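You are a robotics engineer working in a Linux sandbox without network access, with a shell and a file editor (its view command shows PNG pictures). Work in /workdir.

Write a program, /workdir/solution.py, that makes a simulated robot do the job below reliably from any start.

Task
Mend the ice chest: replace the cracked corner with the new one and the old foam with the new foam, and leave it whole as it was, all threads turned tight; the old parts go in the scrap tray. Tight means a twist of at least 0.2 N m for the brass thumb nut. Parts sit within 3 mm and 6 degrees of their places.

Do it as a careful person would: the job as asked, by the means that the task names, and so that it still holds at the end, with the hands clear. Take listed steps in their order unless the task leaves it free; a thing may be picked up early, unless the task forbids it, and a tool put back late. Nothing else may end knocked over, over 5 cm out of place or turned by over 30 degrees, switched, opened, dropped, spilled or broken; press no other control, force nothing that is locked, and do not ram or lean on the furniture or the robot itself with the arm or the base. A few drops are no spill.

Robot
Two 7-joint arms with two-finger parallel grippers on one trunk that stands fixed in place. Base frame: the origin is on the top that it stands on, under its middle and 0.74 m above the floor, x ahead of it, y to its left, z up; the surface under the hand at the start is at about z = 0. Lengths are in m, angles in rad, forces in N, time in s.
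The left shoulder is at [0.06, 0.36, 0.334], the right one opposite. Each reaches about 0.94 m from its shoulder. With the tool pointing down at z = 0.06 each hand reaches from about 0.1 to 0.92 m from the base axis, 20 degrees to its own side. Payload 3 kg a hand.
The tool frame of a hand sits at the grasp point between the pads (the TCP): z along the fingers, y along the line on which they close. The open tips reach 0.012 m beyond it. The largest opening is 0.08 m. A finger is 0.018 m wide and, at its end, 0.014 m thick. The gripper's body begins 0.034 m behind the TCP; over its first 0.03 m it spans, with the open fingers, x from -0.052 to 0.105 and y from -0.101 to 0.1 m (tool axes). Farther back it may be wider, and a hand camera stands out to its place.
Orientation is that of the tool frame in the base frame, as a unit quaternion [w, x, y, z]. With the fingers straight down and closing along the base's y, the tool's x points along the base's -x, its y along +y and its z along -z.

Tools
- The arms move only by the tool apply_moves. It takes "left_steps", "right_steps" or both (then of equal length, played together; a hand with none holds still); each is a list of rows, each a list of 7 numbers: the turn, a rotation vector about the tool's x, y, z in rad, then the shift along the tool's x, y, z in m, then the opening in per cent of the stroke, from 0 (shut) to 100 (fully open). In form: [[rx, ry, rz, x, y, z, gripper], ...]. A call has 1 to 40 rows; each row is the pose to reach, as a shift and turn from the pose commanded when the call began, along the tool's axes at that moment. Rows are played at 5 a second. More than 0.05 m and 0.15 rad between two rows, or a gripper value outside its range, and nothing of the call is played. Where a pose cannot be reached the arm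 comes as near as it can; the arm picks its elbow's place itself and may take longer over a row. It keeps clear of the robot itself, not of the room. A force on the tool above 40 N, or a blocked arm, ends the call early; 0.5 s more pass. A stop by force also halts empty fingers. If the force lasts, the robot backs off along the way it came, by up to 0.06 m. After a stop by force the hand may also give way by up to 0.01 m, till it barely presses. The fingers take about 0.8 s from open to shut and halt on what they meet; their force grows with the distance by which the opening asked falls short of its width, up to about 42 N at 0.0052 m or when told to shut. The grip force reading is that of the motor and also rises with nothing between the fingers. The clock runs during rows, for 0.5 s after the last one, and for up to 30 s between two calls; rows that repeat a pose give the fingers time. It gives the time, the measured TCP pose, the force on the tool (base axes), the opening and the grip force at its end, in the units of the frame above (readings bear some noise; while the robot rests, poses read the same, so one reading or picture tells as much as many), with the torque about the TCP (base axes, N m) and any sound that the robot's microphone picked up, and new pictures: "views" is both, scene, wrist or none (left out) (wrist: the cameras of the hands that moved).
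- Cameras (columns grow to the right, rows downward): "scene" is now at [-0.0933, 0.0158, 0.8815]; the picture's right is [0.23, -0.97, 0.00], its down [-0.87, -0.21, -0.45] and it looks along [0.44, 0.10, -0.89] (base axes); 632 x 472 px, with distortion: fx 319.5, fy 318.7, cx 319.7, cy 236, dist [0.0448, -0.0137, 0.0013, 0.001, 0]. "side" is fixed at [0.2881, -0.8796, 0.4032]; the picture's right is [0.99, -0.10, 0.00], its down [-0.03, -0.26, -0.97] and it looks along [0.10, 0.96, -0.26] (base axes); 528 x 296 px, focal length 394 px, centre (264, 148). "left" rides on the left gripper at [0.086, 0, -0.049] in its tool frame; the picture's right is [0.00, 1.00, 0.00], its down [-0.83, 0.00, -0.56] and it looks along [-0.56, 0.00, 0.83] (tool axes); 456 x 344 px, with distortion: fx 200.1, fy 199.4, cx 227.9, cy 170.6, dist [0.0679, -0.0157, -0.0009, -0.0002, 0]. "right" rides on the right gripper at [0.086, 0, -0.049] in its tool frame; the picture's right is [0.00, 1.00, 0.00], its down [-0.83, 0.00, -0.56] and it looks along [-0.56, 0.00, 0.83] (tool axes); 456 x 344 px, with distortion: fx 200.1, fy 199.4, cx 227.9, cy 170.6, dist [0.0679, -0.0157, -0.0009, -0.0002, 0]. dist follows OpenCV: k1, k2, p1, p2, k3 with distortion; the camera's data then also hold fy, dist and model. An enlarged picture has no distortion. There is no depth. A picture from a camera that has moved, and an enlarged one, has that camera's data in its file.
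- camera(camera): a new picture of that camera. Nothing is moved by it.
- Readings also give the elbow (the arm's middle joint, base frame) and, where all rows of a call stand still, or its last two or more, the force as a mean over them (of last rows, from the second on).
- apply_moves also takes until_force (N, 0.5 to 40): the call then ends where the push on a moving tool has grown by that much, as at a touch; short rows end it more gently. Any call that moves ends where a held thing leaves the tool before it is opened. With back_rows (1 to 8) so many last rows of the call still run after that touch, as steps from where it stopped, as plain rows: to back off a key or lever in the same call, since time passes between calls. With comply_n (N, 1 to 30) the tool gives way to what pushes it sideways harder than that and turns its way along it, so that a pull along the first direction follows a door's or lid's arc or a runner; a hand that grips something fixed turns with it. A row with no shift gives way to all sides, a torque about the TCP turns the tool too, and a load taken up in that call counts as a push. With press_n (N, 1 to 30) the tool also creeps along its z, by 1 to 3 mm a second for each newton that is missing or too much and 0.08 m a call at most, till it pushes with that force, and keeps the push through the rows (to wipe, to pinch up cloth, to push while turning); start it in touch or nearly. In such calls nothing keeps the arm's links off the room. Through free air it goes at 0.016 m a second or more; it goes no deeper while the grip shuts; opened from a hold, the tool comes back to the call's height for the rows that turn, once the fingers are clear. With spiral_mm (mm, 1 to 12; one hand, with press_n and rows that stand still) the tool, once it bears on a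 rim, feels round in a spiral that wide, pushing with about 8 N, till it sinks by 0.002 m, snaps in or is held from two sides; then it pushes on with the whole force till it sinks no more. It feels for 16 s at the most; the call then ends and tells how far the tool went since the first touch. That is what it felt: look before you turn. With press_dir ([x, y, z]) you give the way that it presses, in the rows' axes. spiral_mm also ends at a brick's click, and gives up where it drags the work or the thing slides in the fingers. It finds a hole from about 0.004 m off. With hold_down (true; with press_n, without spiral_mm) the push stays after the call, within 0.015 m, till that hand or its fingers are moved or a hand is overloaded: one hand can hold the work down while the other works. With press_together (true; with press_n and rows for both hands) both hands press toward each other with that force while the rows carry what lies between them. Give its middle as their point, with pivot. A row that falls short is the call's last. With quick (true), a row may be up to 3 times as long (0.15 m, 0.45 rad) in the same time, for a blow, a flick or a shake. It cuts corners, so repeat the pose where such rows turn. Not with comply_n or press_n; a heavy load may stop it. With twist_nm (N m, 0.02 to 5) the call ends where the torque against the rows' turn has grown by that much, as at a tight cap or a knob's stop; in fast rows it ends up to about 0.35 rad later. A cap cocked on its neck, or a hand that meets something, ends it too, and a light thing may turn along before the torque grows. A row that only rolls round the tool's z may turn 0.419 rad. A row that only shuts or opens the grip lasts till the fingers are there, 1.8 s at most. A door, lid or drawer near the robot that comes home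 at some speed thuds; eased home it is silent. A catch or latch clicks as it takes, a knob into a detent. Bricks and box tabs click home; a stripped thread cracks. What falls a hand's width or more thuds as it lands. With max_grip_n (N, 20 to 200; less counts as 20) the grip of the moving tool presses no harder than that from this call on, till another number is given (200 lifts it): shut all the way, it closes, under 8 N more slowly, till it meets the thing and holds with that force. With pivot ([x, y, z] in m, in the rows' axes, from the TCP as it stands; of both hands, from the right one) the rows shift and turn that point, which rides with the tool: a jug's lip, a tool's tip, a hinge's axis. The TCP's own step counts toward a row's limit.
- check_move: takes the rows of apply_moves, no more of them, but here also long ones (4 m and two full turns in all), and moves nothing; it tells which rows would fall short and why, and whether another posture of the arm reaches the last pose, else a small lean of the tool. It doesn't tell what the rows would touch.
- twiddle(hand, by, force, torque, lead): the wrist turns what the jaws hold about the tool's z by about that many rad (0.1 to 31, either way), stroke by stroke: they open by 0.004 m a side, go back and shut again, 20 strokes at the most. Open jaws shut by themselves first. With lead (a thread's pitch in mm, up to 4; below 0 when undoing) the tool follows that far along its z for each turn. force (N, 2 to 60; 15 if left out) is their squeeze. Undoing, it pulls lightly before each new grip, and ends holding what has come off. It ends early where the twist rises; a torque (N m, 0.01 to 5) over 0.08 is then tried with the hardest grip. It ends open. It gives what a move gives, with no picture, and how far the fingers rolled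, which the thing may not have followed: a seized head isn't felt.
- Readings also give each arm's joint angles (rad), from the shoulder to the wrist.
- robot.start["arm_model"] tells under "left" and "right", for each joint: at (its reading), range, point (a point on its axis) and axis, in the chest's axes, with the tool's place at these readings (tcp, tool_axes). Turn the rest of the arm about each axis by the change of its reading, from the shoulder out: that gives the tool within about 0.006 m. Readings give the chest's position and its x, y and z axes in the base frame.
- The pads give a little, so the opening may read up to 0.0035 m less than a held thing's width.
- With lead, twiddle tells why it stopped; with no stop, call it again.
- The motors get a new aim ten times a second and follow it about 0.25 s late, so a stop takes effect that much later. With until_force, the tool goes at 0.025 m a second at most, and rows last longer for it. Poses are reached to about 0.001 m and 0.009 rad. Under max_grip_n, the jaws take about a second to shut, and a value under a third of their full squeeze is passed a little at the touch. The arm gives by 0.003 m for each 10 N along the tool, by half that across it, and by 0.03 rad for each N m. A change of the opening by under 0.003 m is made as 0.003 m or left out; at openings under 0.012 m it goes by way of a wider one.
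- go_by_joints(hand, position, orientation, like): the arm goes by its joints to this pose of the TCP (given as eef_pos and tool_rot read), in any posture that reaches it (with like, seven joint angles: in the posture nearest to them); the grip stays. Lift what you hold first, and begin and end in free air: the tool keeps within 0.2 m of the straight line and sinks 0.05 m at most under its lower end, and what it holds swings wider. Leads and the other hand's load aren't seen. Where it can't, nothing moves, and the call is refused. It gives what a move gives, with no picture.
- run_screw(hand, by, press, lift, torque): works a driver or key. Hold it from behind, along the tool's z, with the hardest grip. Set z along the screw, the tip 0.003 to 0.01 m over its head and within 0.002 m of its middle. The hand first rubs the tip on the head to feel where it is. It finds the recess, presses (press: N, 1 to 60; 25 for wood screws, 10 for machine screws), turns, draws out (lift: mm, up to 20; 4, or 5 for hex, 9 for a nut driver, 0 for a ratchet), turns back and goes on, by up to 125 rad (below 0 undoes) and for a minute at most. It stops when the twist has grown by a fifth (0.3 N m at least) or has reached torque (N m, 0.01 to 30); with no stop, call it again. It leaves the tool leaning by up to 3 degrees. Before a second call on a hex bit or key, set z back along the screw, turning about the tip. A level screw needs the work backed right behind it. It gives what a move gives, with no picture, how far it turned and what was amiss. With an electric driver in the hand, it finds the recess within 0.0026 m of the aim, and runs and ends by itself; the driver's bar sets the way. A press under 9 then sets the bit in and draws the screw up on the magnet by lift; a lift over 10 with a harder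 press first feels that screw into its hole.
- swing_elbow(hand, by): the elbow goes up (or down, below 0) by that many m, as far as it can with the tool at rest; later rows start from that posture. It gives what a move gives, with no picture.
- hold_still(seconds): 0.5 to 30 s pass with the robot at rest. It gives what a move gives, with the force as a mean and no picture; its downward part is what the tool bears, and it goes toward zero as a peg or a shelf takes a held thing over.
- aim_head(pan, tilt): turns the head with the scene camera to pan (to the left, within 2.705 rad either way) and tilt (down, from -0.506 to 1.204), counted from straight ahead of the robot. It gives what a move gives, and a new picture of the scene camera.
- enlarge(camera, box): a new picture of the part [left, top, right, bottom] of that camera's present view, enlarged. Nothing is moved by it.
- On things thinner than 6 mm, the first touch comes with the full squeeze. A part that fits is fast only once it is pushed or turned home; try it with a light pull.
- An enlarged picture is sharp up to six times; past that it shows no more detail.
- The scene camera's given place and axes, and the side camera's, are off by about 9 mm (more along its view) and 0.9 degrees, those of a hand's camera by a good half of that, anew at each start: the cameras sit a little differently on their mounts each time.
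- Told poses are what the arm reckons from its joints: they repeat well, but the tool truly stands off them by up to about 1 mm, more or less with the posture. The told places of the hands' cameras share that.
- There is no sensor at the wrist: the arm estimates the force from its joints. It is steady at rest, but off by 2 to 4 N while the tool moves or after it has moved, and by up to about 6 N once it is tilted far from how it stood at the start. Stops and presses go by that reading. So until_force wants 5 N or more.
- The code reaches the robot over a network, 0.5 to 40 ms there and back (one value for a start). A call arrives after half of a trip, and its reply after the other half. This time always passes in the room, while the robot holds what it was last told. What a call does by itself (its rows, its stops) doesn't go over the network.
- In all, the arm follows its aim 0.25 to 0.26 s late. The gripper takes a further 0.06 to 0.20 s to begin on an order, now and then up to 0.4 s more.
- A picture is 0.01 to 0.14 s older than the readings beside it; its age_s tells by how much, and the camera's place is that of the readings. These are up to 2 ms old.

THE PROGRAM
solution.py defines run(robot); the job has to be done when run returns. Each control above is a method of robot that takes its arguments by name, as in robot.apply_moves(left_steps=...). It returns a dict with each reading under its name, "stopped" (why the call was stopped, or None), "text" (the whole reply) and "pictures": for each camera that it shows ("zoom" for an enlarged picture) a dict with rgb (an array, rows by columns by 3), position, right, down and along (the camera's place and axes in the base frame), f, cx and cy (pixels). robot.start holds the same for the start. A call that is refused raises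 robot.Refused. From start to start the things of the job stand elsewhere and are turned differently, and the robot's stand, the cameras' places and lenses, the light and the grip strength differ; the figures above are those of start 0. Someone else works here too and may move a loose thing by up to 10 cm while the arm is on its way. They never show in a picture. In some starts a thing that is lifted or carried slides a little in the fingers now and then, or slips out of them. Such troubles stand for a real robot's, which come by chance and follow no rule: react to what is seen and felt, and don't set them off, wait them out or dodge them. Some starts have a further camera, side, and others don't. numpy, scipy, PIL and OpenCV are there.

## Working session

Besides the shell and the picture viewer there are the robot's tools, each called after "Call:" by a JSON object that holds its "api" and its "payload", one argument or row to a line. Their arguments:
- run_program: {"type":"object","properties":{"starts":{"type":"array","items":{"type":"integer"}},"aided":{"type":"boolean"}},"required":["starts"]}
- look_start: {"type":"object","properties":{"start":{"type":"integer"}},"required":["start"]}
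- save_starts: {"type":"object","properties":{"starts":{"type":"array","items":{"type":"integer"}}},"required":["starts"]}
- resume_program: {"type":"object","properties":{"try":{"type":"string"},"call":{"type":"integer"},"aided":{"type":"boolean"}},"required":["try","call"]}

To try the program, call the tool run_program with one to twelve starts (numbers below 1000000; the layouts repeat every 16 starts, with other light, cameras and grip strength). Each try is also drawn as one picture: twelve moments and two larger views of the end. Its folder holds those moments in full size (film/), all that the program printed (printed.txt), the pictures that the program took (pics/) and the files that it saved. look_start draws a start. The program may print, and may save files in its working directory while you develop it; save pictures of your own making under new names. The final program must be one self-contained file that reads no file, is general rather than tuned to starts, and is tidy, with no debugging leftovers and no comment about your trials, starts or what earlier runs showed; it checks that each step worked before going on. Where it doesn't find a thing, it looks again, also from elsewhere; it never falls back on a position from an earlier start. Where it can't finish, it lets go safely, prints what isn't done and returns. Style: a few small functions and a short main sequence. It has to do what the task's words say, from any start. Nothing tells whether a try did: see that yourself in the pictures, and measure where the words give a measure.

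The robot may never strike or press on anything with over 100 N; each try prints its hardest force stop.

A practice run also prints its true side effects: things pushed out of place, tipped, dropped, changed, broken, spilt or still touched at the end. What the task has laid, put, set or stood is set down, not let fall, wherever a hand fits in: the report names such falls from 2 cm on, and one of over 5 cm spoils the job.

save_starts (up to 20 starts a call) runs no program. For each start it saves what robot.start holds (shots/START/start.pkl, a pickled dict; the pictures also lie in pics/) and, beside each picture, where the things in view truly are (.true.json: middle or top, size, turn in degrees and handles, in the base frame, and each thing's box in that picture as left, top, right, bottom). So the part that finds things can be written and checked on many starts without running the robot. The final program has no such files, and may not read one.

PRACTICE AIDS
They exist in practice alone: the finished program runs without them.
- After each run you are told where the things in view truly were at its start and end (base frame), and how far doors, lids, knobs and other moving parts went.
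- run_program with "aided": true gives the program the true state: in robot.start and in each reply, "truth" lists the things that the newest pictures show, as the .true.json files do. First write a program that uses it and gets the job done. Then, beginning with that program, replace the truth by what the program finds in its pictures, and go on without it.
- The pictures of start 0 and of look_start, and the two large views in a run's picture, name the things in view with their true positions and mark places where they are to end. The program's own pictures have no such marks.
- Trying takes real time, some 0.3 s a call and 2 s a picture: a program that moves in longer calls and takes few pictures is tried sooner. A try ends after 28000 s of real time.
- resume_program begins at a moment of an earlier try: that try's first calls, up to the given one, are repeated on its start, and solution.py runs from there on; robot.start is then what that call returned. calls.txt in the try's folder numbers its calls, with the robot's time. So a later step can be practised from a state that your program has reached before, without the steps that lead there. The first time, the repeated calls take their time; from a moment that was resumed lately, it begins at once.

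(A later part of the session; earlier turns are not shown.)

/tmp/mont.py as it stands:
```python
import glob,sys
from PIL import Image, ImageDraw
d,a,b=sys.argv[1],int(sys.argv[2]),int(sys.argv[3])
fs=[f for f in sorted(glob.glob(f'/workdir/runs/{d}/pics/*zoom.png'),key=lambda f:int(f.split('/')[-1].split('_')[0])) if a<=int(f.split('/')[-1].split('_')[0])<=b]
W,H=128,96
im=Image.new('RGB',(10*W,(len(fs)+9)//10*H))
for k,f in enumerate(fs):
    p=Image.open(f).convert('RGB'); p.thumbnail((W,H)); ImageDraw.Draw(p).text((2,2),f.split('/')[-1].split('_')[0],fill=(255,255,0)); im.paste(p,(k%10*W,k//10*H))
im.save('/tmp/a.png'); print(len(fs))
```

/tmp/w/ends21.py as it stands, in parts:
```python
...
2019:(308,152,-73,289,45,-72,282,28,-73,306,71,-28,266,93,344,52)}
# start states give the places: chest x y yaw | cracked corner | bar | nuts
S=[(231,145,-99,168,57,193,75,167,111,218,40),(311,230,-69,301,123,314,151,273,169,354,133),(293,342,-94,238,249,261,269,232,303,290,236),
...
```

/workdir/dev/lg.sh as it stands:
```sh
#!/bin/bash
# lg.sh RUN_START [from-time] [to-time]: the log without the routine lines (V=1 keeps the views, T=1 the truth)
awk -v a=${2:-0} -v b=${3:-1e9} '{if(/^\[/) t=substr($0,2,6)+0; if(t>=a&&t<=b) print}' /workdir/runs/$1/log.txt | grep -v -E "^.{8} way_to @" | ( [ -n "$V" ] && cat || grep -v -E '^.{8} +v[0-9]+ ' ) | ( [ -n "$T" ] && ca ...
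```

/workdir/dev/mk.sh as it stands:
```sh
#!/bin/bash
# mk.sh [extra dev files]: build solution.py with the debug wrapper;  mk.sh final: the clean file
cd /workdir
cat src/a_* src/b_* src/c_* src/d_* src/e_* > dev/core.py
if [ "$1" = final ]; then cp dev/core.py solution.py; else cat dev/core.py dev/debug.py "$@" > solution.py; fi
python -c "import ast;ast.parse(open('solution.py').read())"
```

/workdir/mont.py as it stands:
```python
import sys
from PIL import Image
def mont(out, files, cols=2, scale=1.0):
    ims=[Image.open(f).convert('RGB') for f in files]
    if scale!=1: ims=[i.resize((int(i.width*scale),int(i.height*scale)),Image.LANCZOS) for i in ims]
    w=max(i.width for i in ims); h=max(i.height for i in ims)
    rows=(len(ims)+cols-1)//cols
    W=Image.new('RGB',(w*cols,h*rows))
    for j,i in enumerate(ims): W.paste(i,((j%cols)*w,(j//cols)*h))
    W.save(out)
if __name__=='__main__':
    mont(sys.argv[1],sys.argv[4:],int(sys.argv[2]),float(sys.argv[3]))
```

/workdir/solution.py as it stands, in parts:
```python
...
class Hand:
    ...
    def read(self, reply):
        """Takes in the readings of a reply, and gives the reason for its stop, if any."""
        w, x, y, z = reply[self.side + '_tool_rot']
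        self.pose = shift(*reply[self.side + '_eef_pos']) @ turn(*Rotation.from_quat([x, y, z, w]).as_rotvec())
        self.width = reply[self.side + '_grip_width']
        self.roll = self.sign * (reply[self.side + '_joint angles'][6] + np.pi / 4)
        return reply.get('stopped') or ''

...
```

Call:
{"api": "run_program", "payload": {
  "starts": [3012,3013,3014,3015,3016,3017,3018,3019,3020,3021,3022,3023]
}}

```text
start 3012: the program ran to its end; ended at 1098 s after 327 calls; force stops 0; side effects: none; picture: runs/022_start3012/film.png
truly, at the start (base frame, m): ice chest middle [0.279, 0.24, 0.089], turned -98.0 degrees; new corner middle [0.195, -0.016, 0.016], turned -69.0 degrees; new foam middle [0.222, -0.167, 0.028], turned -20.0 degrees; clamp bar middle [0.243, 0.17, 0.16], turned -53.0 degrees; brass thumb nut middle [0.216, 0.205, 0.17], turned -98.0 degrees; brass thumb nut middle [0.269, 0.135, 0.17], turned -98.0 degrees; cracked corner middle [0.218, 0.152, 0.152], turned -98.0 degrees; corner scrap top [0.459, -0.142, 0.004], turned -89.0 degrees; chest leaflet middle [0.639, -0.096, 0.133], turned -90.0 degrees; scrap tray middle [0.459, -0.142, 0.015], turned -89.0 degrees
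truly, at the end (base frame, m): ice chest middle [0.278, 0.236, 0.089], turned -98.0 degrees; new corner middle [0.218, 0.146, 0.152], turned -99.0 degrees; new foam middle [0.202, 0.136, 0.144], turned -8.0 degrees; clamp bar middle [0.242, 0.165, 0.159], turned -53.0 degrees; brass thumb nut middle [0.215, 0.2, 0.17], turned 78.0 degrees; brass thumb nut middle [0.268, 0.13, 0.17], turned -107.0 degrees; cracked corner middle [0.471, -0.096, 0.02], turned -133.0 degrees; old foam middle [0.462, -0.188, 0.032], turned -134.0 degrees; corner scrap top [0.459, -0.142, 0.004], turned -89.0 degrees

start 3013: the program ran to its end; ended at 1488 s after 434 calls; force stops 1, the hardest at 40 N; side effects: none; picture: runs/022_start3013/film.png
truly, at the start (base frame, m): ice chest middle [0.367, 0.17, 0.089], turned -115.0 degrees; new corner middle [0.343, -0.077, 0.039], turned -90.0 degrees; new foam middle [0.251, -0.096, 0.028], turned -170.0 degrees; clamp bar middle [0.311, 0.114, 0.16], turned -70.0 degrees; brass thumb nut middle [0.296, 0.155, 0.17], turned -115.0 degrees; brass thumb nut middle [0.326, 0.072, 0.17], turned -115.0 degrees; cracked corner middle [0.283, 0.103, 0.152], turned -115.0 degrees; corner scrap top [0.46, -0.12, 0.004], turned -90.0 degrees; chest leaflet middle [0.647, -0.079, 0.133], turned -90.0 degrees; scrap tray middle [0.46, -0.12, 0.015], turned -90.0 degrees
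truly, at the end (base frame, m): ice chest middle [0.359, 0.162, 0.089], turned -115.0 degrees; new corner middle [0.274, 0.094, 0.152], turned -115.0 degrees; new foam middle [0.255, 0.089, 0.144], turned -26.0 degrees; clamp bar middle [0.303, 0.105, 0.159], turned -70.0 degrees; brass thumb nut middle [0.288, 0.147, 0.17], turned 160.0 degrees; brass thumb nut middle [0.318, 0.064, 0.17], turned 65.0 degrees; cracked corner middle [0.458, -0.082, 0.02], turned -178.0 degrees; old foam middle [0.461, -0.165, 0.032], turned -180.0 degrees; corner scrap top [0.46, -0.12, 0.004], turned -90.0 degrees

start 3014: the program ran to its end; ended at 1301 s after 347 calls; force stops 0; side effects: none; picture: runs/022_start3014/film.png
truly, at the start (base frame, m): ice chest middle [0.321, 0.177, 0.089], turned -45.0 degrees; new corner middle [0.343, -0.177, 0.039], turned -90.0 degrees; new foam middle [0.212, -0.152, 0.028], turned 0.0 degrees; clamp bar middle [0.356, 0.105, 0.16], turned 0.0 degrees; brass thumb nut middle [0.312, 0.105, 0.17], turned -45.0 degrees; brass thumb nut middle [0.4, 0.106, 0.17], turned -45.0 degrees; cracked corner middle [0.356, 0.075, 0.152], turned -45.0 degrees; corner scrap top [0.464, -0.215, 0.004], turned -92.0 degrees; chest leaflet middle [0.648, -0.234, 0.133], turned -89.0 degrees; scrap tray middle [0.464, -0.215, 0.015], turned -92.0 degrees
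truly, at the end (base frame, m): ice chest middle [0.32, 0.173, 0.089], turned -46.0 degrees; new corner middle [0.353, 0.071, 0.152], turned -46.0 degrees; new foam middle [0.352, 0.052, 0.144], turned 44.0 degrees; clamp bar middle [0.355, 0.102, 0.159], turned -1.0 degrees; brass thumb nut middle [0.31, 0.102, 0.17], turned -100.0 degrees; brass thumb nut middle [0.398, 0.1, 0.17], turned -53.0 degrees; cracked corner middle [0.477, -0.171, 0.02], turned -137.0 degrees; old foam middle [0.462, -0.261, 0.032], turned -136.0 degrees; corner scrap top [0.464, -0.215, 0.004], turned -92.0 degrees

start 3015: the program ran to its end; ended at 1102 s after 331 calls; force stops 0; side effects: none; picture: runs/022_start3015/film.png
truly, at the start (base frame, m): ice chest middle [0.335, 0.203, 0.089], turned -105.0 degrees; new corner middle [0.119, -0.073, 0.016], turned 41.0 degrees; new foam middle [0.292, -0.02, 0.028], turned 92.0 degrees; clamp bar middle [0.29, 0.137, 0.16], turned -60.0 degrees; brass thumb nut middle [0.268, 0.175, 0.17], turned -105.0 degrees; brass thumb nut middle [0.312, 0.099, 0.17], turned -105.0 degrees; cracked corner middle [0.264, 0.122, 0.152], turned -105.0 degrees; corner scrap top [0.451, -0.193, 0.004], turned -92.0 degrees; chest leaflet middle [0.642, -0.152, 0.133], turned -89.0 degrees; scrap tray middle [0.451, -0.193, 0.015], turned -92.0 degrees
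truly, at the end (base frame, m): ice chest middle [0.333, 0.199, 0.089], turned -104.0 degrees; new corner middle [0.264, 0.118, 0.152], turned -104.0 degrees; new foam middle [0.247, 0.108, 0.144], turned 77.0 degrees; clamp bar middle [0.289, 0.133, 0.159], turned -59.0 degrees; brass thumb nut middle [0.267, 0.171, 0.17], turned 79.0 degrees; brass thumb nut middle [0.311, 0.095, 0.17], turned -109.0 degrees; cracked corner middle [0.462, -0.146, 0.02], turned -135.0 degrees; old foam middle [0.45, -0.238, 0.032], turned -136.0 degrees; corner scrap top [0.451, -0.193, 0.004], turned -92.0 degrees

start 3016: the program ran to its end; ended at 1216 s after 381 calls; force stops 0; side effects: none; picture: runs/022_start3016/film.png
truly, at the start (base frame, m): ice chest middle [0.231, 0.145, 0.089], turned -99.0 degrees; new corner middle [0.187, -0.191, 0.016], turned 117.0 degrees; new foam middle [0.468, 0.027, 0.028], turned 149.0 degrees; clamp bar middle [0.193, 0.075, 0.16], turned -54.0 degrees; brass thumb nut middle [0.167, 0.111, 0.17], turned -99.0 degrees; brass thumb nut middle [0.218, 0.04, 0.17], turned -99.0 degrees; cracked corner middle [0.168, 0.057, 0.152], turned -99.0 degrees; corner scrap top [0.46, -0.22, 0.004], turned -90.0 degrees; chest leaflet middle [0.636, -0.19, 0.133], turned -90.0 degrees
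truly, at the end (base frame, m): ice chest middle [0.233, 0.145, 0.089], turned -99.0 degrees; new corner middle [0.17, 0.057, 0.152], turned -99.0 degrees; new foam middle [0.155, 0.045, 0.144], turned 172.0 degrees; clamp bar middle [0.196, 0.075, 0.159], turned -54.0 degrees; brass thumb nut middle [0.169, 0.11, 0.17], turned -165.0 degrees; brass thumb nut middle [0.221, 0.039, 0.17], turned 167.0 degrees; cracked corner middle [0.472, -0.164, 0.02], turned -134.0 degrees; old foam middle [0.459, -0.26, 0.032], turned -135.0 degrees; corner scrap top [0.46, -0.22, 0.004], turned -90.0 degrees

start 3017: the program ran to its end; ended at 1227 s after 377 calls; force stops 0; side effects: none; picture: runs/022_start3017/film.png
truly, at the start (base frame, m): ice chest middle [0.311, 0.23, 0.089], turned -69.0 degrees; new corner middle [0.343, -0.027, 0.039], turned -90.0 degrees; new foam middle [0.24, -0.074, 0.028], turned 136.0 degrees; clamp bar middle [0.314, 0.151, 0.16], turned -24.0 degrees; brass thumb nut middle [0.273, 0.169, 0.17], turned -69.0 degrees; brass thumb nut middle [0.354, 0.133, 0.17], turned -69.0 degrees; cracked corner middle [0.301, 0.123, 0.152], turned -69.0 degrees; corner scrap top [0.465, -0.093, 0.004], turned -90.0 degrees; chest leaflet middle [0.646, -0.045, 0.133], turned -89.0 degrees; scrap tray middle [0.465, -0.093, 0.015], turned -90.0 degrees
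truly, at the end (base frame, m): ice chest middle [0.31, 0.226, 0.089], turned -69.0 degrees; new corner middle [0.299, 0.118, 0.152], turned -69.0 degrees; new foam middle [0.291, 0.101, 0.144], turned 111.0 degrees; clamp bar middle [0.311, 0.147, 0.159], turned -24.0 degrees; brass thumb nut middle [0.272, 0.164, 0.17], turned -179.0 degrees; brass thumb nut middle [0.352, 0.128, 0.17], turned -164.0 degrees; cracked corner middle [0.477, -0.047, 0.02], turned -133.0 degrees; old foam middle [0.467, -0.142, 0.032], turned -90.0 degrees; corner scrap top [0.465, -0.093, 0.004], turned -90.0 degrees

start 3018: the program ran to its end; ended at 1186 s after 356 calls; force stops 0; side effects: none; picture: runs/022_start3018/film.png
truly, at the start (base frame, m): ice chest middle [0.293, 0.342, 0.089], turned -94.0 degrees; new corner middle [0.312, 0.055, 0.016], turned 76.0 degrees; new foam middle [0.444, 0.149, 0.028], turned -32.0 degrees; clamp bar middle [0.261, 0.269, 0.16], turned -49.0 degrees; brass thumb nut middle [0.232, 0.303, 0.17], turned -94.0 degrees; brass thumb nut middle [0.29, 0.236, 0.17], turned -94.0 degrees; cracked corner middle [0.238, 0.249, 0.152], turned -94.0 degrees; corner scrap top [0.458, -0.105, 0.004], turned -90.0 degrees; chest leaflet middle [0.64, -0.083, 0.133], turned -92.0 degrees; scrap tray middle [0.458, -0.105, 0.015], turned -90.0 degrees
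truly, at the end (base frame, m): ice chest middle [0.293, 0.341, 0.089], turned -94.0 degrees; new corner middle [0.237, 0.248, 0.152], turned -94.0 degrees; new foam middle [0.223, 0.235, 0.144], turned -94.0 degrees; clamp bar middle [0.261, 0.268, 0.159], turned -49.0 degrees; brass thumb nut middle [0.232, 0.301, 0.17], turned 173.0 degrees; brass thumb nut middle [0.29, 0.235, 0.17], turned -139.0 degrees; cracked corner middle [0.471, -0.058, 0.02], turned -134.0 degrees; old foam middle [0.459, -0.153, 0.032], turned -90.0 degrees; corner scrap top [0.458, -0.105, 0.004], turned -90.0 degrees

start 3019: the program ran to its end; ended at 1276 s after 379 calls; force stops 0; side effects: none; picture: runs/022_start3019/film.png
truly, at the start (base frame, m): ice chest middle [0.323, 0.195, 0.089], turned -50.0 degrees; new corner middle [0.343, -0.177, 0.039], turned -90.0 degrees; new foam middle [0.161, -0.078, 0.028], turned 34.0 degrees; clamp bar middle [0.351, 0.121, 0.16], turned -5.0 degrees; brass thumb nut middle [0.307, 0.125, 0.17], turned -50.0 degrees; brass thumb nut middle [0.395, 0.117, 0.17], turned -50.0 degrees; cracked corner middle [0.349, 0.091, 0.152], turned -50.0 degrees; corner scrap top [0.46, -0.22, 0.004], turned -90.0 degrees; chest leaflet middle [0.642, -0.24, 0.133], turned -90.0 degrees; scrap tray middle [0.46, -0.22, 0.015], turned -90.0 degrees
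truly, at the end (base frame, m): ice chest middle [0.321, 0.189, 0.089], turned -51.0 degrees; new corner middle [0.344, 0.082, 0.152], turned -51.0 degrees; new foam middle [0.342, 0.064, 0.144], turned 39.0 degrees; clamp bar middle [0.349, 0.113, 0.159], turned -6.0 degrees; brass thumb nut middle [0.304, 0.119, 0.17], turned 118.0 degrees; brass thumb nut middle [0.392, 0.109, 0.17], turned 124.0 degrees; cracked corner middle [0.474, -0.166, 0.02], turned -135.0 degrees; old foam middle [0.459, -0.263, 0.032], turned -135.0 degrees; corner scrap top [0.46, -0.22, 0.004], turned -90.0 degrees

start 3020: the program ran to its end; ended at 1243 s after 341 calls; force stops 0; side effects: none; picture: runs/022_start3020/film.png
truly, at the start (base frame, m): ice chest middle [0.286, 0.2, 0.089], turned -124.0 degrees; new corner middle [0.224, -0.117, 0.016], turned -9.0 degrees; new foam middle [0.123, -0.018, 0.028], turned 12.0 degrees; clamp bar middle [0.222, 0.152, 0.16], turned -79.0 degrees; brass thumb nut middle [0.213, 0.195, 0.17], turned -124.0 degrees; brass thumb nut middle [0.231, 0.109, 0.17], turned -124.0 degrees; cracked corner middle [0.192, 0.146, 0.152], turned -124.0 degrees; corner scrap top [0.452, -0.143, 0.004], turned -96.0 degrees; chest leaflet middle [0.649, -0.13, 0.133], turned -89.0 degrees; scrap tray middle [0.452, -0.143, 0.015], turned -96.0 degrees
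truly, at the end (base frame, m): ice chest middle [0.278, 0.191, 0.089], turned -123.0 degrees; new corner middle [0.184, 0.138, 0.152], turned -124.0 degrees; new foam middle [0.166, 0.134, 0.144], turned -34.0 degrees; clamp bar middle [0.215, 0.142, 0.159], turned -79.0 degrees; brass thumb nut middle [0.206, 0.186, 0.17], turned -146.0 degrees; brass thumb nut middle [0.224, 0.1, 0.17], turned -154.0 degrees; cracked corner middle [0.457, -0.105, 0.02], turned 178.0 degrees; old foam middle [0.447, -0.189, 0.032], turned 174.0 degrees; corner scrap top [0.452, -0.143, 0.004], turned -96.0 degrees

start 3021: the program ran to its end; ended at 1405 s after 420 calls; force stops 0; side effects: none; picture: runs/022_start3021/film.png
truly, at the start (base frame, m): ice chest middle [0.346, 0.132, 0.089], turned -47.0 degrees; new corner middle [0.255, -0.241, 0.016], turned 178.0 degrees; new foam middle [0.135, -0.125, 0.028], turned 129.0 degrees; clamp bar middle [0.378, 0.059, 0.16], turned -2.0 degrees; brass thumb nut middle [0.334, 0.061, 0.17], turned -47.0 degrees; brass thumb nut middle [0.422, 0.058, 0.17], turned -47.0 degrees; cracked corner middle [0.377, 0.029, 0.152], turned -47.0 degrees; corner scrap top [0.444, -0.216, 0.004], turned -91.0 degrees; chest leaflet middle [0.642, -0.28, 0.133], turned -88.0 degrees; scrap tray middle [0.444, -0.216, 0.015], turned -91.0 degrees
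truly, at the end (base frame, m): ice chest middle [0.362, 0.119, 0.089], turned -42.0 degrees; new corner middle [0.401, 0.019, 0.152], turned -43.0 degrees; new foam middle [0.403, 0.0, 0.144], turned 137.0 degrees; clamp bar middle [0.4, 0.049, 0.159], turned 3.0 degrees; brass thumb nut middle [0.355, 0.047, 0.17], turned -64.0 degrees; brass thumb nut middle [0.443, 0.051, 0.17], turned -105.0 degrees; cracked corner middle [0.464, -0.174, 0.02], turned -136.0 degrees; old foam middle [0.446, -0.262, 0.032], turned -137.0 degrees; corner scrap top [0.444, -0.216, 0.004], turned -91.0 degrees

start 3022: the program ran to its end; ended at 1154 s after 343 calls; force stops 0; side effects: none; picture: runs/022_start3022/film.png
truly, at the start (base frame, m): ice chest middle [0.318, 0.167, 0.089], turned -103.0 degrees; new corner middle [0.138, -0.044, 0.016], turned -5.0 degrees; new foam middle [0.304, -0.079, 0.028], turned -113.0 degrees; clamp bar middle [0.275, 0.1, 0.16], turned -58.0 degrees; brass thumb nut middle [0.252, 0.138, 0.17], turned -103.0 degrees; brass thumb nut middle [0.298, 0.063, 0.17], turned -103.0 degrees; cracked corner middle [0.249, 0.084, 0.152], turned -103.0 degrees; corner scrap top [0.443, -0.215, 0.004], turned -88.0 degrees; chest leaflet middle [0.644, -0.242, 0.133], turned -89.0 degrees; scrap tray middle [0.443, -0.215, 0.015], turned -88.0 degrees
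truly, at the end (base frame, m): ice chest middle [0.314, 0.158, 0.089], turned -103.0 degrees; new corner middle [0.246, 0.074, 0.152], turned -103.0 degrees; new foam middle [0.23, 0.064, 0.144], turned -103.0 degrees; clamp bar middle [0.273, 0.091, 0.159], turned -58.0 degrees; brass thumb nut middle [0.248, 0.128, 0.17], turned 69.0 degrees; brass thumb nut middle [0.295, 0.054, 0.17], turned -135.0 degrees; cracked corner middle [0.455, -0.169, 0.02], turned -132.0 degrees; old foam middle [0.443, -0.261, 0.032], turned -133.0 degrees; corner scrap top [0.443, -0.215, 0.004], turned -88.0 degrees

start 3023: the program ran to its end; ended at 1357 s after 425 calls; force stops 0; side effects: none; picture: runs/022_start3023/film.png
truly, at the start (base frame, m): ice chest middle [0.154, 0.1, 0.089], turned -89.0 degrees; new corner middle [0.365, -0.047, 0.016], turned 168.0 degrees; new foam middle [0.12, -0.137, 0.028], turned -151.0 degrees; clamp bar middle [0.128, 0.025, 0.16], turned -44.0 degrees; brass thumb nut middle [0.097, 0.056, 0.17], turned -89.0 degrees; brass thumb nut middle [0.16, -0.006, 0.17], turned -89.0 degrees; cracked corner middle [0.107, 0.003, 0.152], turned -89.0 degrees; corner scrap top [0.445, -0.278, 0.004], turned -98.0 degrees; chest leaflet middle [0.644, -0.224, 0.133], turned -89.0 degrees; scrap tray middle [0.445, -0.278, 0.015], turned -98.0 degrees; lid liner middle [0.355, -0.498, 0.016], turned 0.0 degrees
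truly, at the end (base frame, m): ice chest middle [0.156, 0.099, 0.089], turned -89.0 degrees; new corner middle [0.11, 0.001, 0.152], turned -89.0 degrees; new foam middle [0.097, -0.012, 0.144], turned -178.0 degrees; clamp bar middle [0.13, 0.024, 0.159], turned -43.0 degrees; brass thumb nut middle [0.1, 0.054, 0.17], turned -108.0 degrees; brass thumb nut middle [0.163, -0.007, 0.17], turned 87.0 degrees; cracked corner middle [0.457, -0.235, 0.02], turned 176.0 degrees; old foam middle [0.438, -0.323, 0.032], turned 127.0 degrees; corner scrap top [0.445, -0.278, 0.004], turned -98.0 degrees
```

```bash
cd /workdir; python - <<'E'
s=open('/tmp/w/ends21.py').read()
a=s.index('R={'); b=s.index('# start states')
s=s[:a]+'''R={3012:(278,236,-98,218,146,-99,202,136,-8,242,165,-53,215,200,268,130),
3013:(359,162,-115,274,94,-115,255,89,-26,303,105,-70,288,147,318,64),
3014:(320,173,-46,353,71,-46,352,52,44,355,102,-1,310,102,398,100),
3015:(333,199,-104,264,118,-104,247,108,77,289,133,-59,267,171,311,95),
3016:(233,145,-99,170,57,-99,155,45,172,196,75,-54,169,110,221,39),
3017:(310,226,-69,299,118,-69,291,101,111,311,147,-24,272,164,352,128),
3018:(293,341,-94,237,248,-94,223,235,-94,261,268,-49,232,301,290,235),
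3019:(321,189,-51,344,82,-51,342,64,39,349,113,-6,304,119,392,109),
3020:(278,191,-123,184,138,-124,166,134,-34,215,142,-79,206,186,224,100),
3021:(362,119,-42,401,19,-43,403,0,137,400,49,3,355,47,443,51),
3022:(314,158,-103,246,74,-103,230,64,-103,273,91,-58,248,128,295,54),
3023:(156,99,-89,110,1,-89,97,-12,-178,130,24,-43,100,54,163,-7)}
'''+s[b:]
open('/tmp/w/ends22.py','w').write(s)
E
python /tmp/w/ends22.py; cd runs; for d in 022_*; do echo -n "$d printed $(wc -c < $d/printed.txt) B, twiddles $(grep -c twiddle $d/calls.txt), looks "; awk '/twiddle/{n++} n>0&&/enlarge/{e++} END{print e}' $d/calls.txt; done; cmp 022_start3012/solution.py ../solution.py && echo same; python /tmp/mont.py 022_start3013 85 500
```

```text
[[96.7, -47.9], [75.0, -26.4], [43.7, -57.7], [106.1, 4.6]]
3012 corner 1.3 -1.0 foam 1.0 0.0 bar 0.7 0.0 nuts 0.8 0.3
3013 corner 1.0 0.0 foam 1.3 -1.0 bar 0.4 0.0 nuts 0.3 0.4
3014 corner 0.9 0.0 foam 1.5 0.0 bar 2.3 0.0 nuts 1.3 1.0
3015 corner 1.5 0.0 foam 1.4 1.0 bar 0.5 0.0 nuts 0.7 0.8
3016 corner 0.6 0.0 foam 1.0 1.0 bar 0.8 0.0 nuts 0.9 0.5
3017 corner 1.1 0.0 foam 0.6 0.0 bar 1.3 0.0 nuts 0.6 0.7
3018 corner 1.5 0.0 foam 0.5 0.0 bar 0.4 0.0 nuts 0.6 0.3
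3019 corner 1.8 0.0 foam 0.2 0.0 bar 1.7 0.0 nuts 0.4 0.8
3020 corner 2.3 -1.0 foam 1.7 -1.0 bar 0.5 -1.0 nuts 0.3 0.5
3021 corner 0.9 -1.0 foam 1.1 -1.0 bar 0.2 0.0 nuts 0.8 1.0
3022 corner 0.7 0.0 foam 1.4 0.0 bar 1.6 0.0 nuts 0.4 0.6
3023 corner 0.5 0.0 foam 1.2 1.0 bar 1.0 1.0 nuts 1.0 0.5
signed, nuts as reference
start [ 21.82 -21.3 ] [0.26 0.38]
[[0.2, 0.6], [0.9, -0.1], [-0.8, -0.1], [-0.9, 1.0], [-0.7, -0.7], [-0.2, -0.8], [-0.3, -1.4], [0.7, -1.8], [-0.7, -1.9], [-0.1, 0.5], [0.3, 0.1], [0.3, -0.6]] [-0.1  -0.42] [0.58 0.89]
bar [[-0.1, 0.5], [0.5, 0.2], [-0.0, 1.4], [0.0, 0.0], [-0.6, 0.9], [-1.3, -0.6], [0.0, 0.0], [1.4, 0.2], [0.8, 0.5], [0.7, 0.7], [-0.3, 1.5], [-0.5, -1.5]]
022_start3012 printed 0 B, twiddles 12, looks 75
022_start3013 printed 0 B, twiddles 12, looks 132
022_start3014 printed 0 B, twiddles 13, looks 79
022_start3015 printed 0 B, twiddles 12, looks 75
022_start3016 printed 0 B, twiddles 12, looks 79
022_start3017 printed 0 B, twiddles 12, looks 95
022_start3018 printed 0 B, twiddles 12, looks 81
022_start3019 printed 0 B, twiddles 12, looks 91
022_start3020 printed 0 B, twiddles 13, looks 79
022_start3021 printed 0 B, twiddles 14, looks 95
022_start3022 printed 0 B, twiddles 12, looks 82
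022_start3023 printed 0 B, twiddles 13, looks 99
same
134
```

View /tmp/a.png

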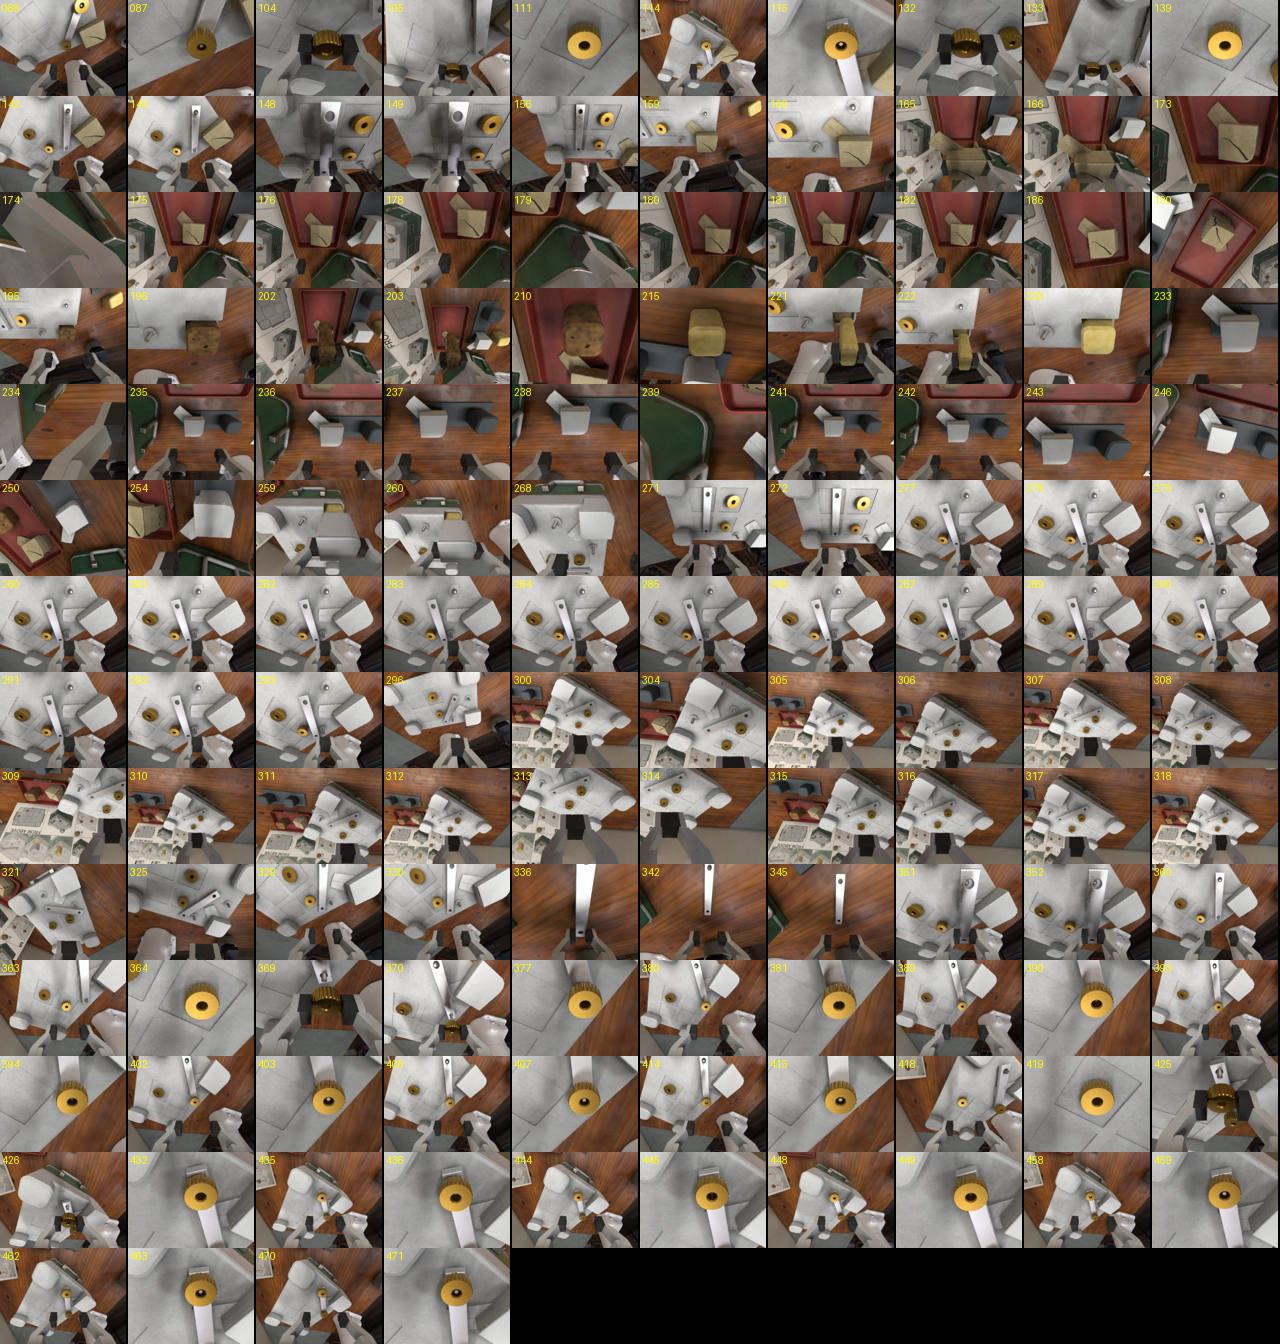

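```bash
cd /workdir/runs; awk '{d=$2-p; p=$2; if($4!="enlarge"&&$4!="check_move") printf "%s:%s(%.1f) ", $1, substr($4,1,2), d; else if($4=="enlarge") printf "e "}' 022_start3013/calls.txt | fold -w 200; echo; grep twiddle 022_start3021/calls.txt | awk '{printf "%s@%s ",$1,$2}'; python /tmp/mont.py 022_start3021 60 500
```

```text
1:ai(1.2) 2:ap(1.2) 3:go(1.8) 4:go(2.5) 5:go(2.9) 6:go(2.2) 7:ap(1.1) 8:go(2.7) 9:go(2.5) 10:go(2.5) 11:go(3.0) e e e e e e e e e e e e e e e e e e e e e e e e e e e e e e e e e e e 47:ap(31.9) 48:go(
0.9) 49:go(1.9) 50:go(2.2) 51:go(2.2) 52:go(2.2) 54:ap(3.9) e 57:ap(1.7) e 60:ap(4.4) e 63:ap(4.5) e 66:ap(4.3) e e 69:ap(1.4) 70:ap(1.9) 71:ap(1.6) 72:tw(65.0) 73:ap(4.6) 74:ap(1.9) 75:tw(67.9) 76:ap
(4.6) 77:ap(1.9) 78:tw(36.6) 79:ap(4.7) 80:ap(3.3) e e 83:ap(1.4) 84:ap(1.6) 85:ap(1.5) 86:ap(0.9) 87:ap(1.3) e 90:ap(1.7) e e 93:ap(1.1) 94:ap(2.0) 95:ap(1.3) 96:tw(76.8) 97:ap(4.5) 98:ap(3.0) 99:tw(
67.7) 100:ap(4.6) 101:ap(2.9) 102:tw(23.1) 103:ap(4.7) 104:ap(3.3) e e 107:ap(1.7) 108:ap(1.7) 109:ap(1.5) 110:ap(1.4) 111:ap(1.3) e 114:ap(1.7) e e 117:ap(1.2) 118:ap(1.9) 119:ap(1.5) 120:ap(3.0) e e
 123:ap(1.6) 124:ap(1.6) 125:ap(1.5) 126:ap(1.3) 127:ap(1.4) e 130:ap(2.2) e e 133:ap(1.1) 134:ap(2.1) 135:ap(1.5) 136:ap(4.3) e e 139:ap(1.3) 140:ap(4.5) 141:ap(1.6) 142:ap(1.8) 143:ap(1.5) 144:ap(1.
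4) e e e e e e e e e 155:ap(2.3) e 158:ap(4.6) 159:ap(1.6) e 162:ap(4.8) 163:ap(3.9) e e 166:ap(1.3) 167:ap(1.9) 168:ap(3.5) 169:ap(4.8) 170:ap(1.1) e e 173:ap(1.3) 174:ap(4.5) 175:ap(1.4) 176:ap(1.5)
 177:ap(1.5) 178:ap(1.2) e 181:ap(4.5) 182:ap(0.9) e 184:ap(1.4) 185:ap(2.1) 186:ap(1.9) 187:ap(4.8) 188:ap(2.5) e e 191:ap(1.4) 192:ap(2.2) 193:ap(0.9) 194:ap(1.1) 195:ap(1.5) 196:ap(2.0) 197:ap(1.3)
 e 200:ap(2.7) e e e e e e e e e e 212:ap(2.1) e 215:ap(4.6) 216:ap(1.5) e 219:ap(2.9) e 221:ap(1.3) 222:ap(1.9) 223:ap(1.6) 224:ap(4.8) e e 227:ap(1.5) 228:ap(1.9) 229:ap(0.9) 230:ap(1.5) 231:ap(1.6)
 232:ap(1.3) 233:ap(1.3) e 236:ap(4.1) e e 239:ap(1.3) 240:ap(2.0) 241:ap(1.5) 242:ap(2.3) e e e e e e e e e e e e e e e e 260:ap(2.3) e 263:ap(4.6) 264:ap(1.5) e 267:ap(0.9) e e e e e e e e e e e e e
 e e 284:ap(2.3) e 287:ap(4.5) 288:ap(1.5) e 291:ap(3.3) e e 294:ap(1.4) 295:ap(1.9) 296:ap(1.5) 297:ap(5.3) 298:ap(1.3) e 300:ap(0.9) 301:ap(1.6) 302:ap(1.5) 303:ap(1.3) 304:ap(1.4) e 307:ap(0.9) e 3
09:ap(1.6) 310:ap(2.1) 311:ap(1.6) 312:ap(5.0) 313:ap(0.7) e e 316:ap(1.6) 317:ap(1.4) 318:ap(0.9) 319:ap(1.3) 320:ap(1.5) 321:ap(1.4) 322:ap(1.1) e 325:ap(1.8) e e 328:ap(1.3) 329:ap(2.0) 330:ap(1.3)
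 331:ap(1.9) e e 334:ap(1.6) 335:ap(1.3) 336:ap(1.5) 337:ap(1.4) 338:ap(1.1) e 341:ap(0.9) e e 344:ap(1.3) 345:ap(2.1) 346:tw(63.2) 347:ap(2.5) 348:ap(1.3) 349:ap(1.4) e e 353:ap(1.1) e e 356:ap(1.1) 
357:ap(2.1) 358:tw(64.6) 359:ap(2.5) 360:ap(1.4) 361:ap(1.3) e e 365:ap(1.1) e e 368:ap(1.3) 369:ap(1.9) 370:tw(36.5) 371:ap(4.0) 372:ap(1.3) 373:ap(1.3) e e 377:ap(1.9) e e 380:ap(1.3) 381:ap(2.1) 38
2:ap(1.3) 383:ap(2.4) e e 386:ap(1.5) 387:ap(1.3) 388:ap(1.5) 389:ap(1.4) 390:ap(1.3) e 393:ap(0.9) e e 396:ap(1.1) 397:ap(2.0) 398:tw(64.5) 399:ap(3.7) 400:ap(1.4) 401:ap(1.1) e e 405:ap(0.9) e e 408
:ap(1.1) 409:ap(2.2) 410:tw(65.4) 411:ap(4.5) 412:ap(1.4) 413:ap(1.3) 414:ap(1.3) e e 418:ap(0.9) e e 421:ap(1.3) 422:ap(1.9) 423:tw(16.4) 424:ap(3.5) 425:ap(1.3) 426:ap(1.3) e e 429:ap(1.6) 430:go(4.
1) 431:go(2.3) 432:go(2.3) 433:go(2.1) 434:go(2.8) 
63@178.5 66@252.2 69@296.0 87@383.5 90@457.4 93@500.7 301@910.7 314@990.1 327@1058.3 343@1139.5 355@1162.2 383@1254.0 396@1333.6 409@1387.7 101
```

View /tmp/a.png

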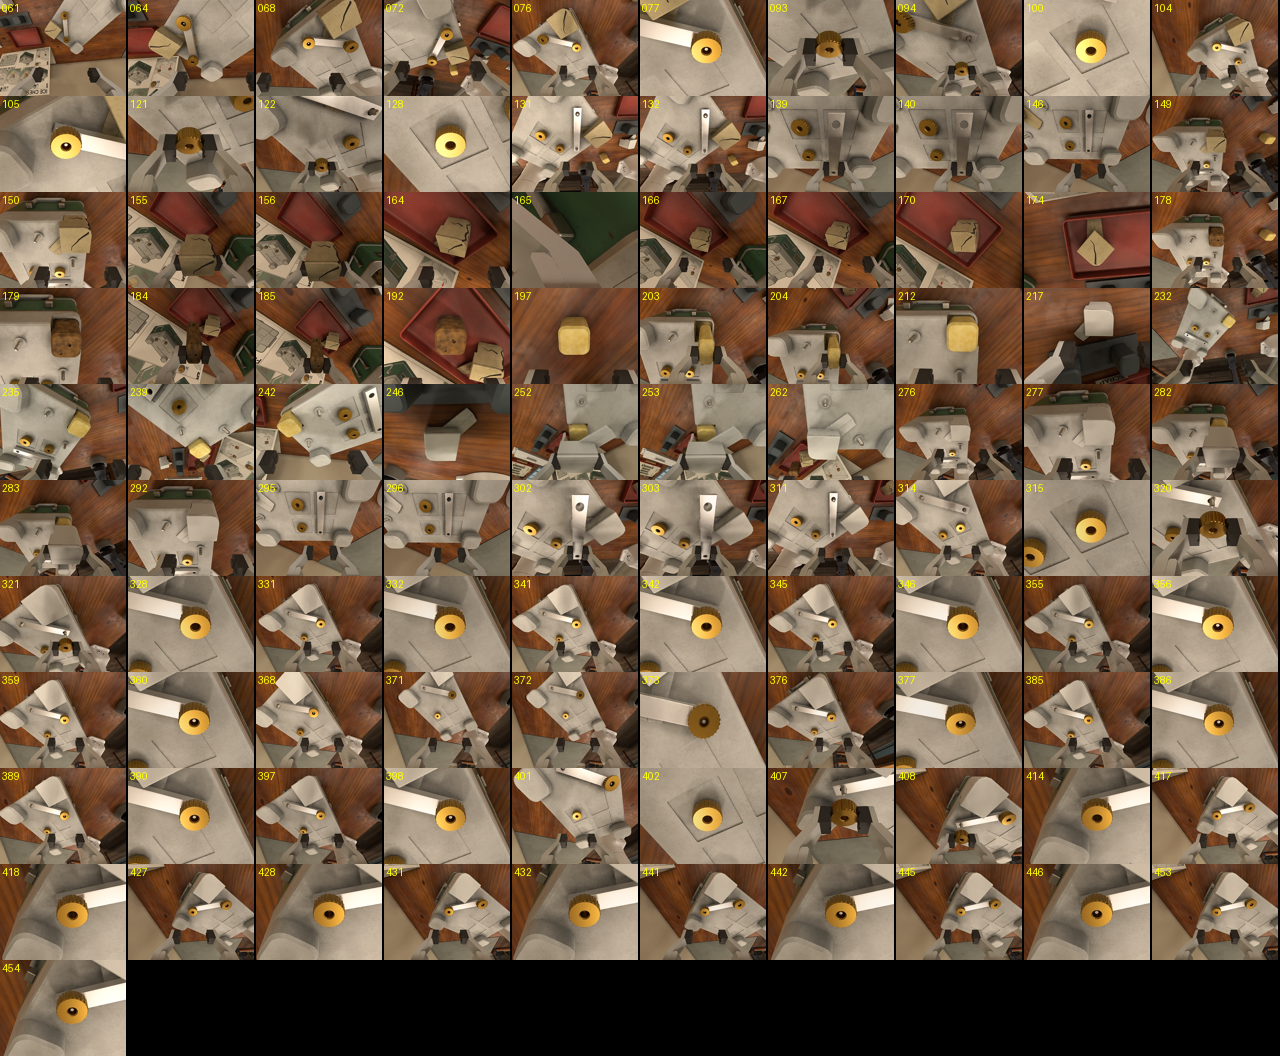

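```bash
cd /workdir; dev/mk.sh
```

```text
(no output)
```

Call:
{"api": "run_program", "payload": {
  "starts": [3013,3021],
  "aided": true
}}

```text
start 3013: the program ran to its end; ended at 1342 s after 378 calls; force stops 0; side effects: none; picture: runs/023_start3013/film.png
truly, at the start (base frame, m): ice chest middle [0.367, 0.17, 0.089], turned -115.0 degrees; new corner middle [0.343, -0.077, 0.039], turned -90.0 degrees; new foam middle [0.251, -0.096, 0.028], turned -170.0 degrees; clamp bar middle [0.311, 0.114, 0.16], turned -70.0 degrees; brass thumb nut middle [0.296, 0.155, 0.17], turned -115.0 degrees; brass thumb nut middle [0.326, 0.072, 0.17], turned -115.0 degrees; cracked corner middle [0.283, 0.103, 0.152], turned -115.0 degrees; corner scrap top [0.46, -0.12, 0.004], turned -90.0 degrees; chest leaflet middle [0.647, -0.079, 0.133], turned -90.0 degrees; scrap tray middle [0.46, -0.12, 0.015], turned -90.0 degrees
truly, at the end (base frame, m): ice chest middle [0.359, 0.163, 0.089], turned -116.0 degrees; new corner middle [0.274, 0.096, 0.152], turned -116.0 degrees; new foam middle [0.256, 0.091, 0.144], turned -26.0 degrees; clamp bar middle [0.303, 0.106, 0.159], turned -70.0 degrees; brass thumb nut middle [0.288, 0.148, 0.17], turned -171.0 degrees; brass thumb nut middle [0.317, 0.065, 0.17], turned 64.0 degrees; cracked corner middle [0.468, -0.086, 0.02], turned -178.0 degrees; old foam middle [0.459, -0.165, 0.032], turned -180.0 degrees; corner scrap top [0.46, -0.12, 0.004], turned -90.0 degrees

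start 3021: the program ran to its end; ended at 1266 s after 376 calls; force stops 0; side effects: none; picture: runs/023_start3021/film.png
truly, at the start (base frame, m): ice chest middle [0.346, 0.132, 0.089], turned -47.0 degrees; new corner middle [0.255, -0.241, 0.016], turned 178.0 degrees; new foam middle [0.135, -0.125, 0.028], turned 129.0 degrees; clamp bar middle [0.378, 0.059, 0.16], turned -2.0 degrees; brass thumb nut middle [0.334, 0.061, 0.17], turned -47.0 degrees; brass thumb nut middle [0.422, 0.058, 0.17], turned -47.0 degrees; cracked corner middle [0.377, 0.029, 0.152], turned -47.0 degrees; corner scrap top [0.444, -0.216, 0.004], turned -91.0 degrees; chest leaflet middle [0.642, -0.28, 0.133], turned -88.0 degrees; scrap tray middle [0.444, -0.216, 0.015], turned -91.0 degrees
truly, at the end (base frame, m): ice chest middle [0.344, 0.127, 0.089], turned -48.0 degrees; new corner middle [0.373, 0.022, 0.152], turned -48.0 degrees; new foam middle [0.371, 0.004, 0.144], turned 132.0 degrees; clamp bar middle [0.375, 0.054, 0.159], turned -3.0 degrees; brass thumb nut middle [0.33, 0.056, 0.17], turned -77.0 degrees; brass thumb nut middle [0.418, 0.051, 0.17], turned -87.0 degrees; cracked corner middle [0.464, -0.176, 0.02], turned -136.0 degrees; old foam middle [0.446, -0.261, 0.032], turned -137.0 degrees; corner scrap top [0.444, -0.216, 0.004], turned -91.0 degrees
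```

```bash
cd /workdir; dev/mk.sh final; cmp solution.py /tmp/solution_v46_final.py && echo restored; awk '{d=$2-p; p=$2; if($1>=296&&$1<=360){ if($4!="enlarge"&&$4!="check_move") printf "%s:%s(%.1f) ", $1, substr($4,1,2), d; else if($4=="enlarge") printf "e "}}' runs/022_start3021/calls.txt | fold -w 200; echo; for r in 023_start3021 023_start3013; do dev/lg.sh $r | grep -E "twiddle 31|fasten"; done; echo; grep -h "twiddle 31" runs/01[5-9]_*/log.txt runs/020_*/log.txt | sed -E 's/.*twiddle 31 //; s/ -?[0-9.]+ [0-9]+ \[.*//; s/ None None \[.*//' | sort | uniq -c
```

```text
restored
296:ap(0.9) e e 299:ap(1.2) 300:ap(2.0) 301:tw(66.7) 302:ap(4.5) 303:ap(1.3) 304:ap(1.3) 305:ap(1.3) e e 309:ap(0.9) e e 312:ap(1.1) 313:ap(2.1) 314:tw(65.5) 315:ap(4.5) 316:ap(1.3) 317:ap(1.3) 318:ap
(1.3) e e 322:ap(0.9) e e 325:ap(1.1) 326:ap(2.0) 327:tw(54.3) 328:ap(2.1) 329:ap(1.5) 330:ap(1.3) e 333:ap(1.5) e e e 338:ap(1.9) e e 341:ap(1.2) 342:ap(1.9) 343:tw(64.8) 344:ap(1.5) 345:ap(1.3) 346:
ap(1.3) e e 350:ap(0.9) e e 353:ap(1.3) 354:ap(2.0) 355:tw(12.9) 356:ap(1.0) 357:ap(1.4) 358:ap(1.3) e e 
[ 885.1] #285 twiddle 31 None 18.151 7 [0.3304, 0.0561, 0.1817] [0.29, -0.13, 0.13] 0.0377
[ 964.9] #298 twiddle 31 None 18.151 7 [0.3296, 0.0562, 0.1789] [0.1, 0.2, 0.03] 0.0377
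[1044.6] #311 twiddle 31 the twist at the wrist rose to the torque asked for 9.285 8 [0.3301, 0.0559, 0.1763] [0.11, 0.0, -0.16] 0.0377
[1048.5] fasten -> ==== (329.4,58.1,161.7) y-48.2 l0.0 | chest: (42.2,-60.2,161.7) y-0.0 l0.0 cpu8
[1137.0] #339 twiddle 31 None 18.326 7 [0.418, 0.0506, 0.1821] [0.22, 0.1, 0.08] 0.0377
[1217.2] #352 twiddle 31 None 18.326 7 [0.4179, 0.05, 0.1793] [0.19, 0.3, 0.02] 0.0374
[1246.6] #365 twiddle 31 the twist at the wrist rose to the torque asked for 1.484 3 [0.4173, 0.05, 0.1785] [0.45, 0.05, 0.16] 0.0367
[1252.9] fasten -> ==== (417.5,50.8,163.9) y-47.1 l0.0 | chest: (105.5,0.9,163.9) y1.3 l0.0 cpu8
[ 986.3] #288 twiddle 31 None 17.802 7 [0.2931, 0.1489, 0.1827] [-0.09, -0.13, 0.13] 0.0376
[1073.4] #301 twiddle 31 None 17.453 7 [0.2914, 0.1475, 0.1815] [-0.1, -0.05, 0.16] 0.0375
[1113.0] #313 twiddle 31 the twist at the wrist rose to the torque asked for 2.601 4 [0.2917, 0.1471, 0.1822] [0.01, -0.25, 0.01] 0.0364
[1118.8] fasten -> ==== (291.7,146.6,164.0) y-119.5 l1.8 | chest: (43.9,-60.9,164.0) y-5.0 l1.8 cpu8
[1208.9] #341 twiddle 31 None 17.802 7 [0.3225, 0.0645, 0.1823] [-0.19, -0.16, 0.06] 0.0375
[1289.5] #354 twiddle 31 None 18.5 7 [0.3179, 0.0657, 0.1789] [-0.1, -0.11, 0.08] 0.0376
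[1320.5] #367 twiddle 31 the twist at the wrist rose to the torque asked for 1.484 3 [0.3175, 0.0652, 0.179] [-0.16, -0.12, 0.06] 0.0376
[1327.7] fasten -> ==== (317.4,65.0,164.6) y-106.0 l0.0 | chest: (106.0,0.9,164.6) y9.5 l0.0 cpu8

    104 None
      1 the force on the tool passed its limit at 40 N (the readings are from after the stop); the commanded pose is now the measured one
     68 the twist at the wrist rose to the torque asked for
```

```bash
cd /workdir; cat > solution.py <<'E'
def run(robot):
    s = robot.start
    print({k: v for k, v in s.items() if not k.startswith(('left', 'chest', 'head', 'arm_model')) and k not in ('pictures', 'text', 'truth')})
E
```

```text
(no output)
```

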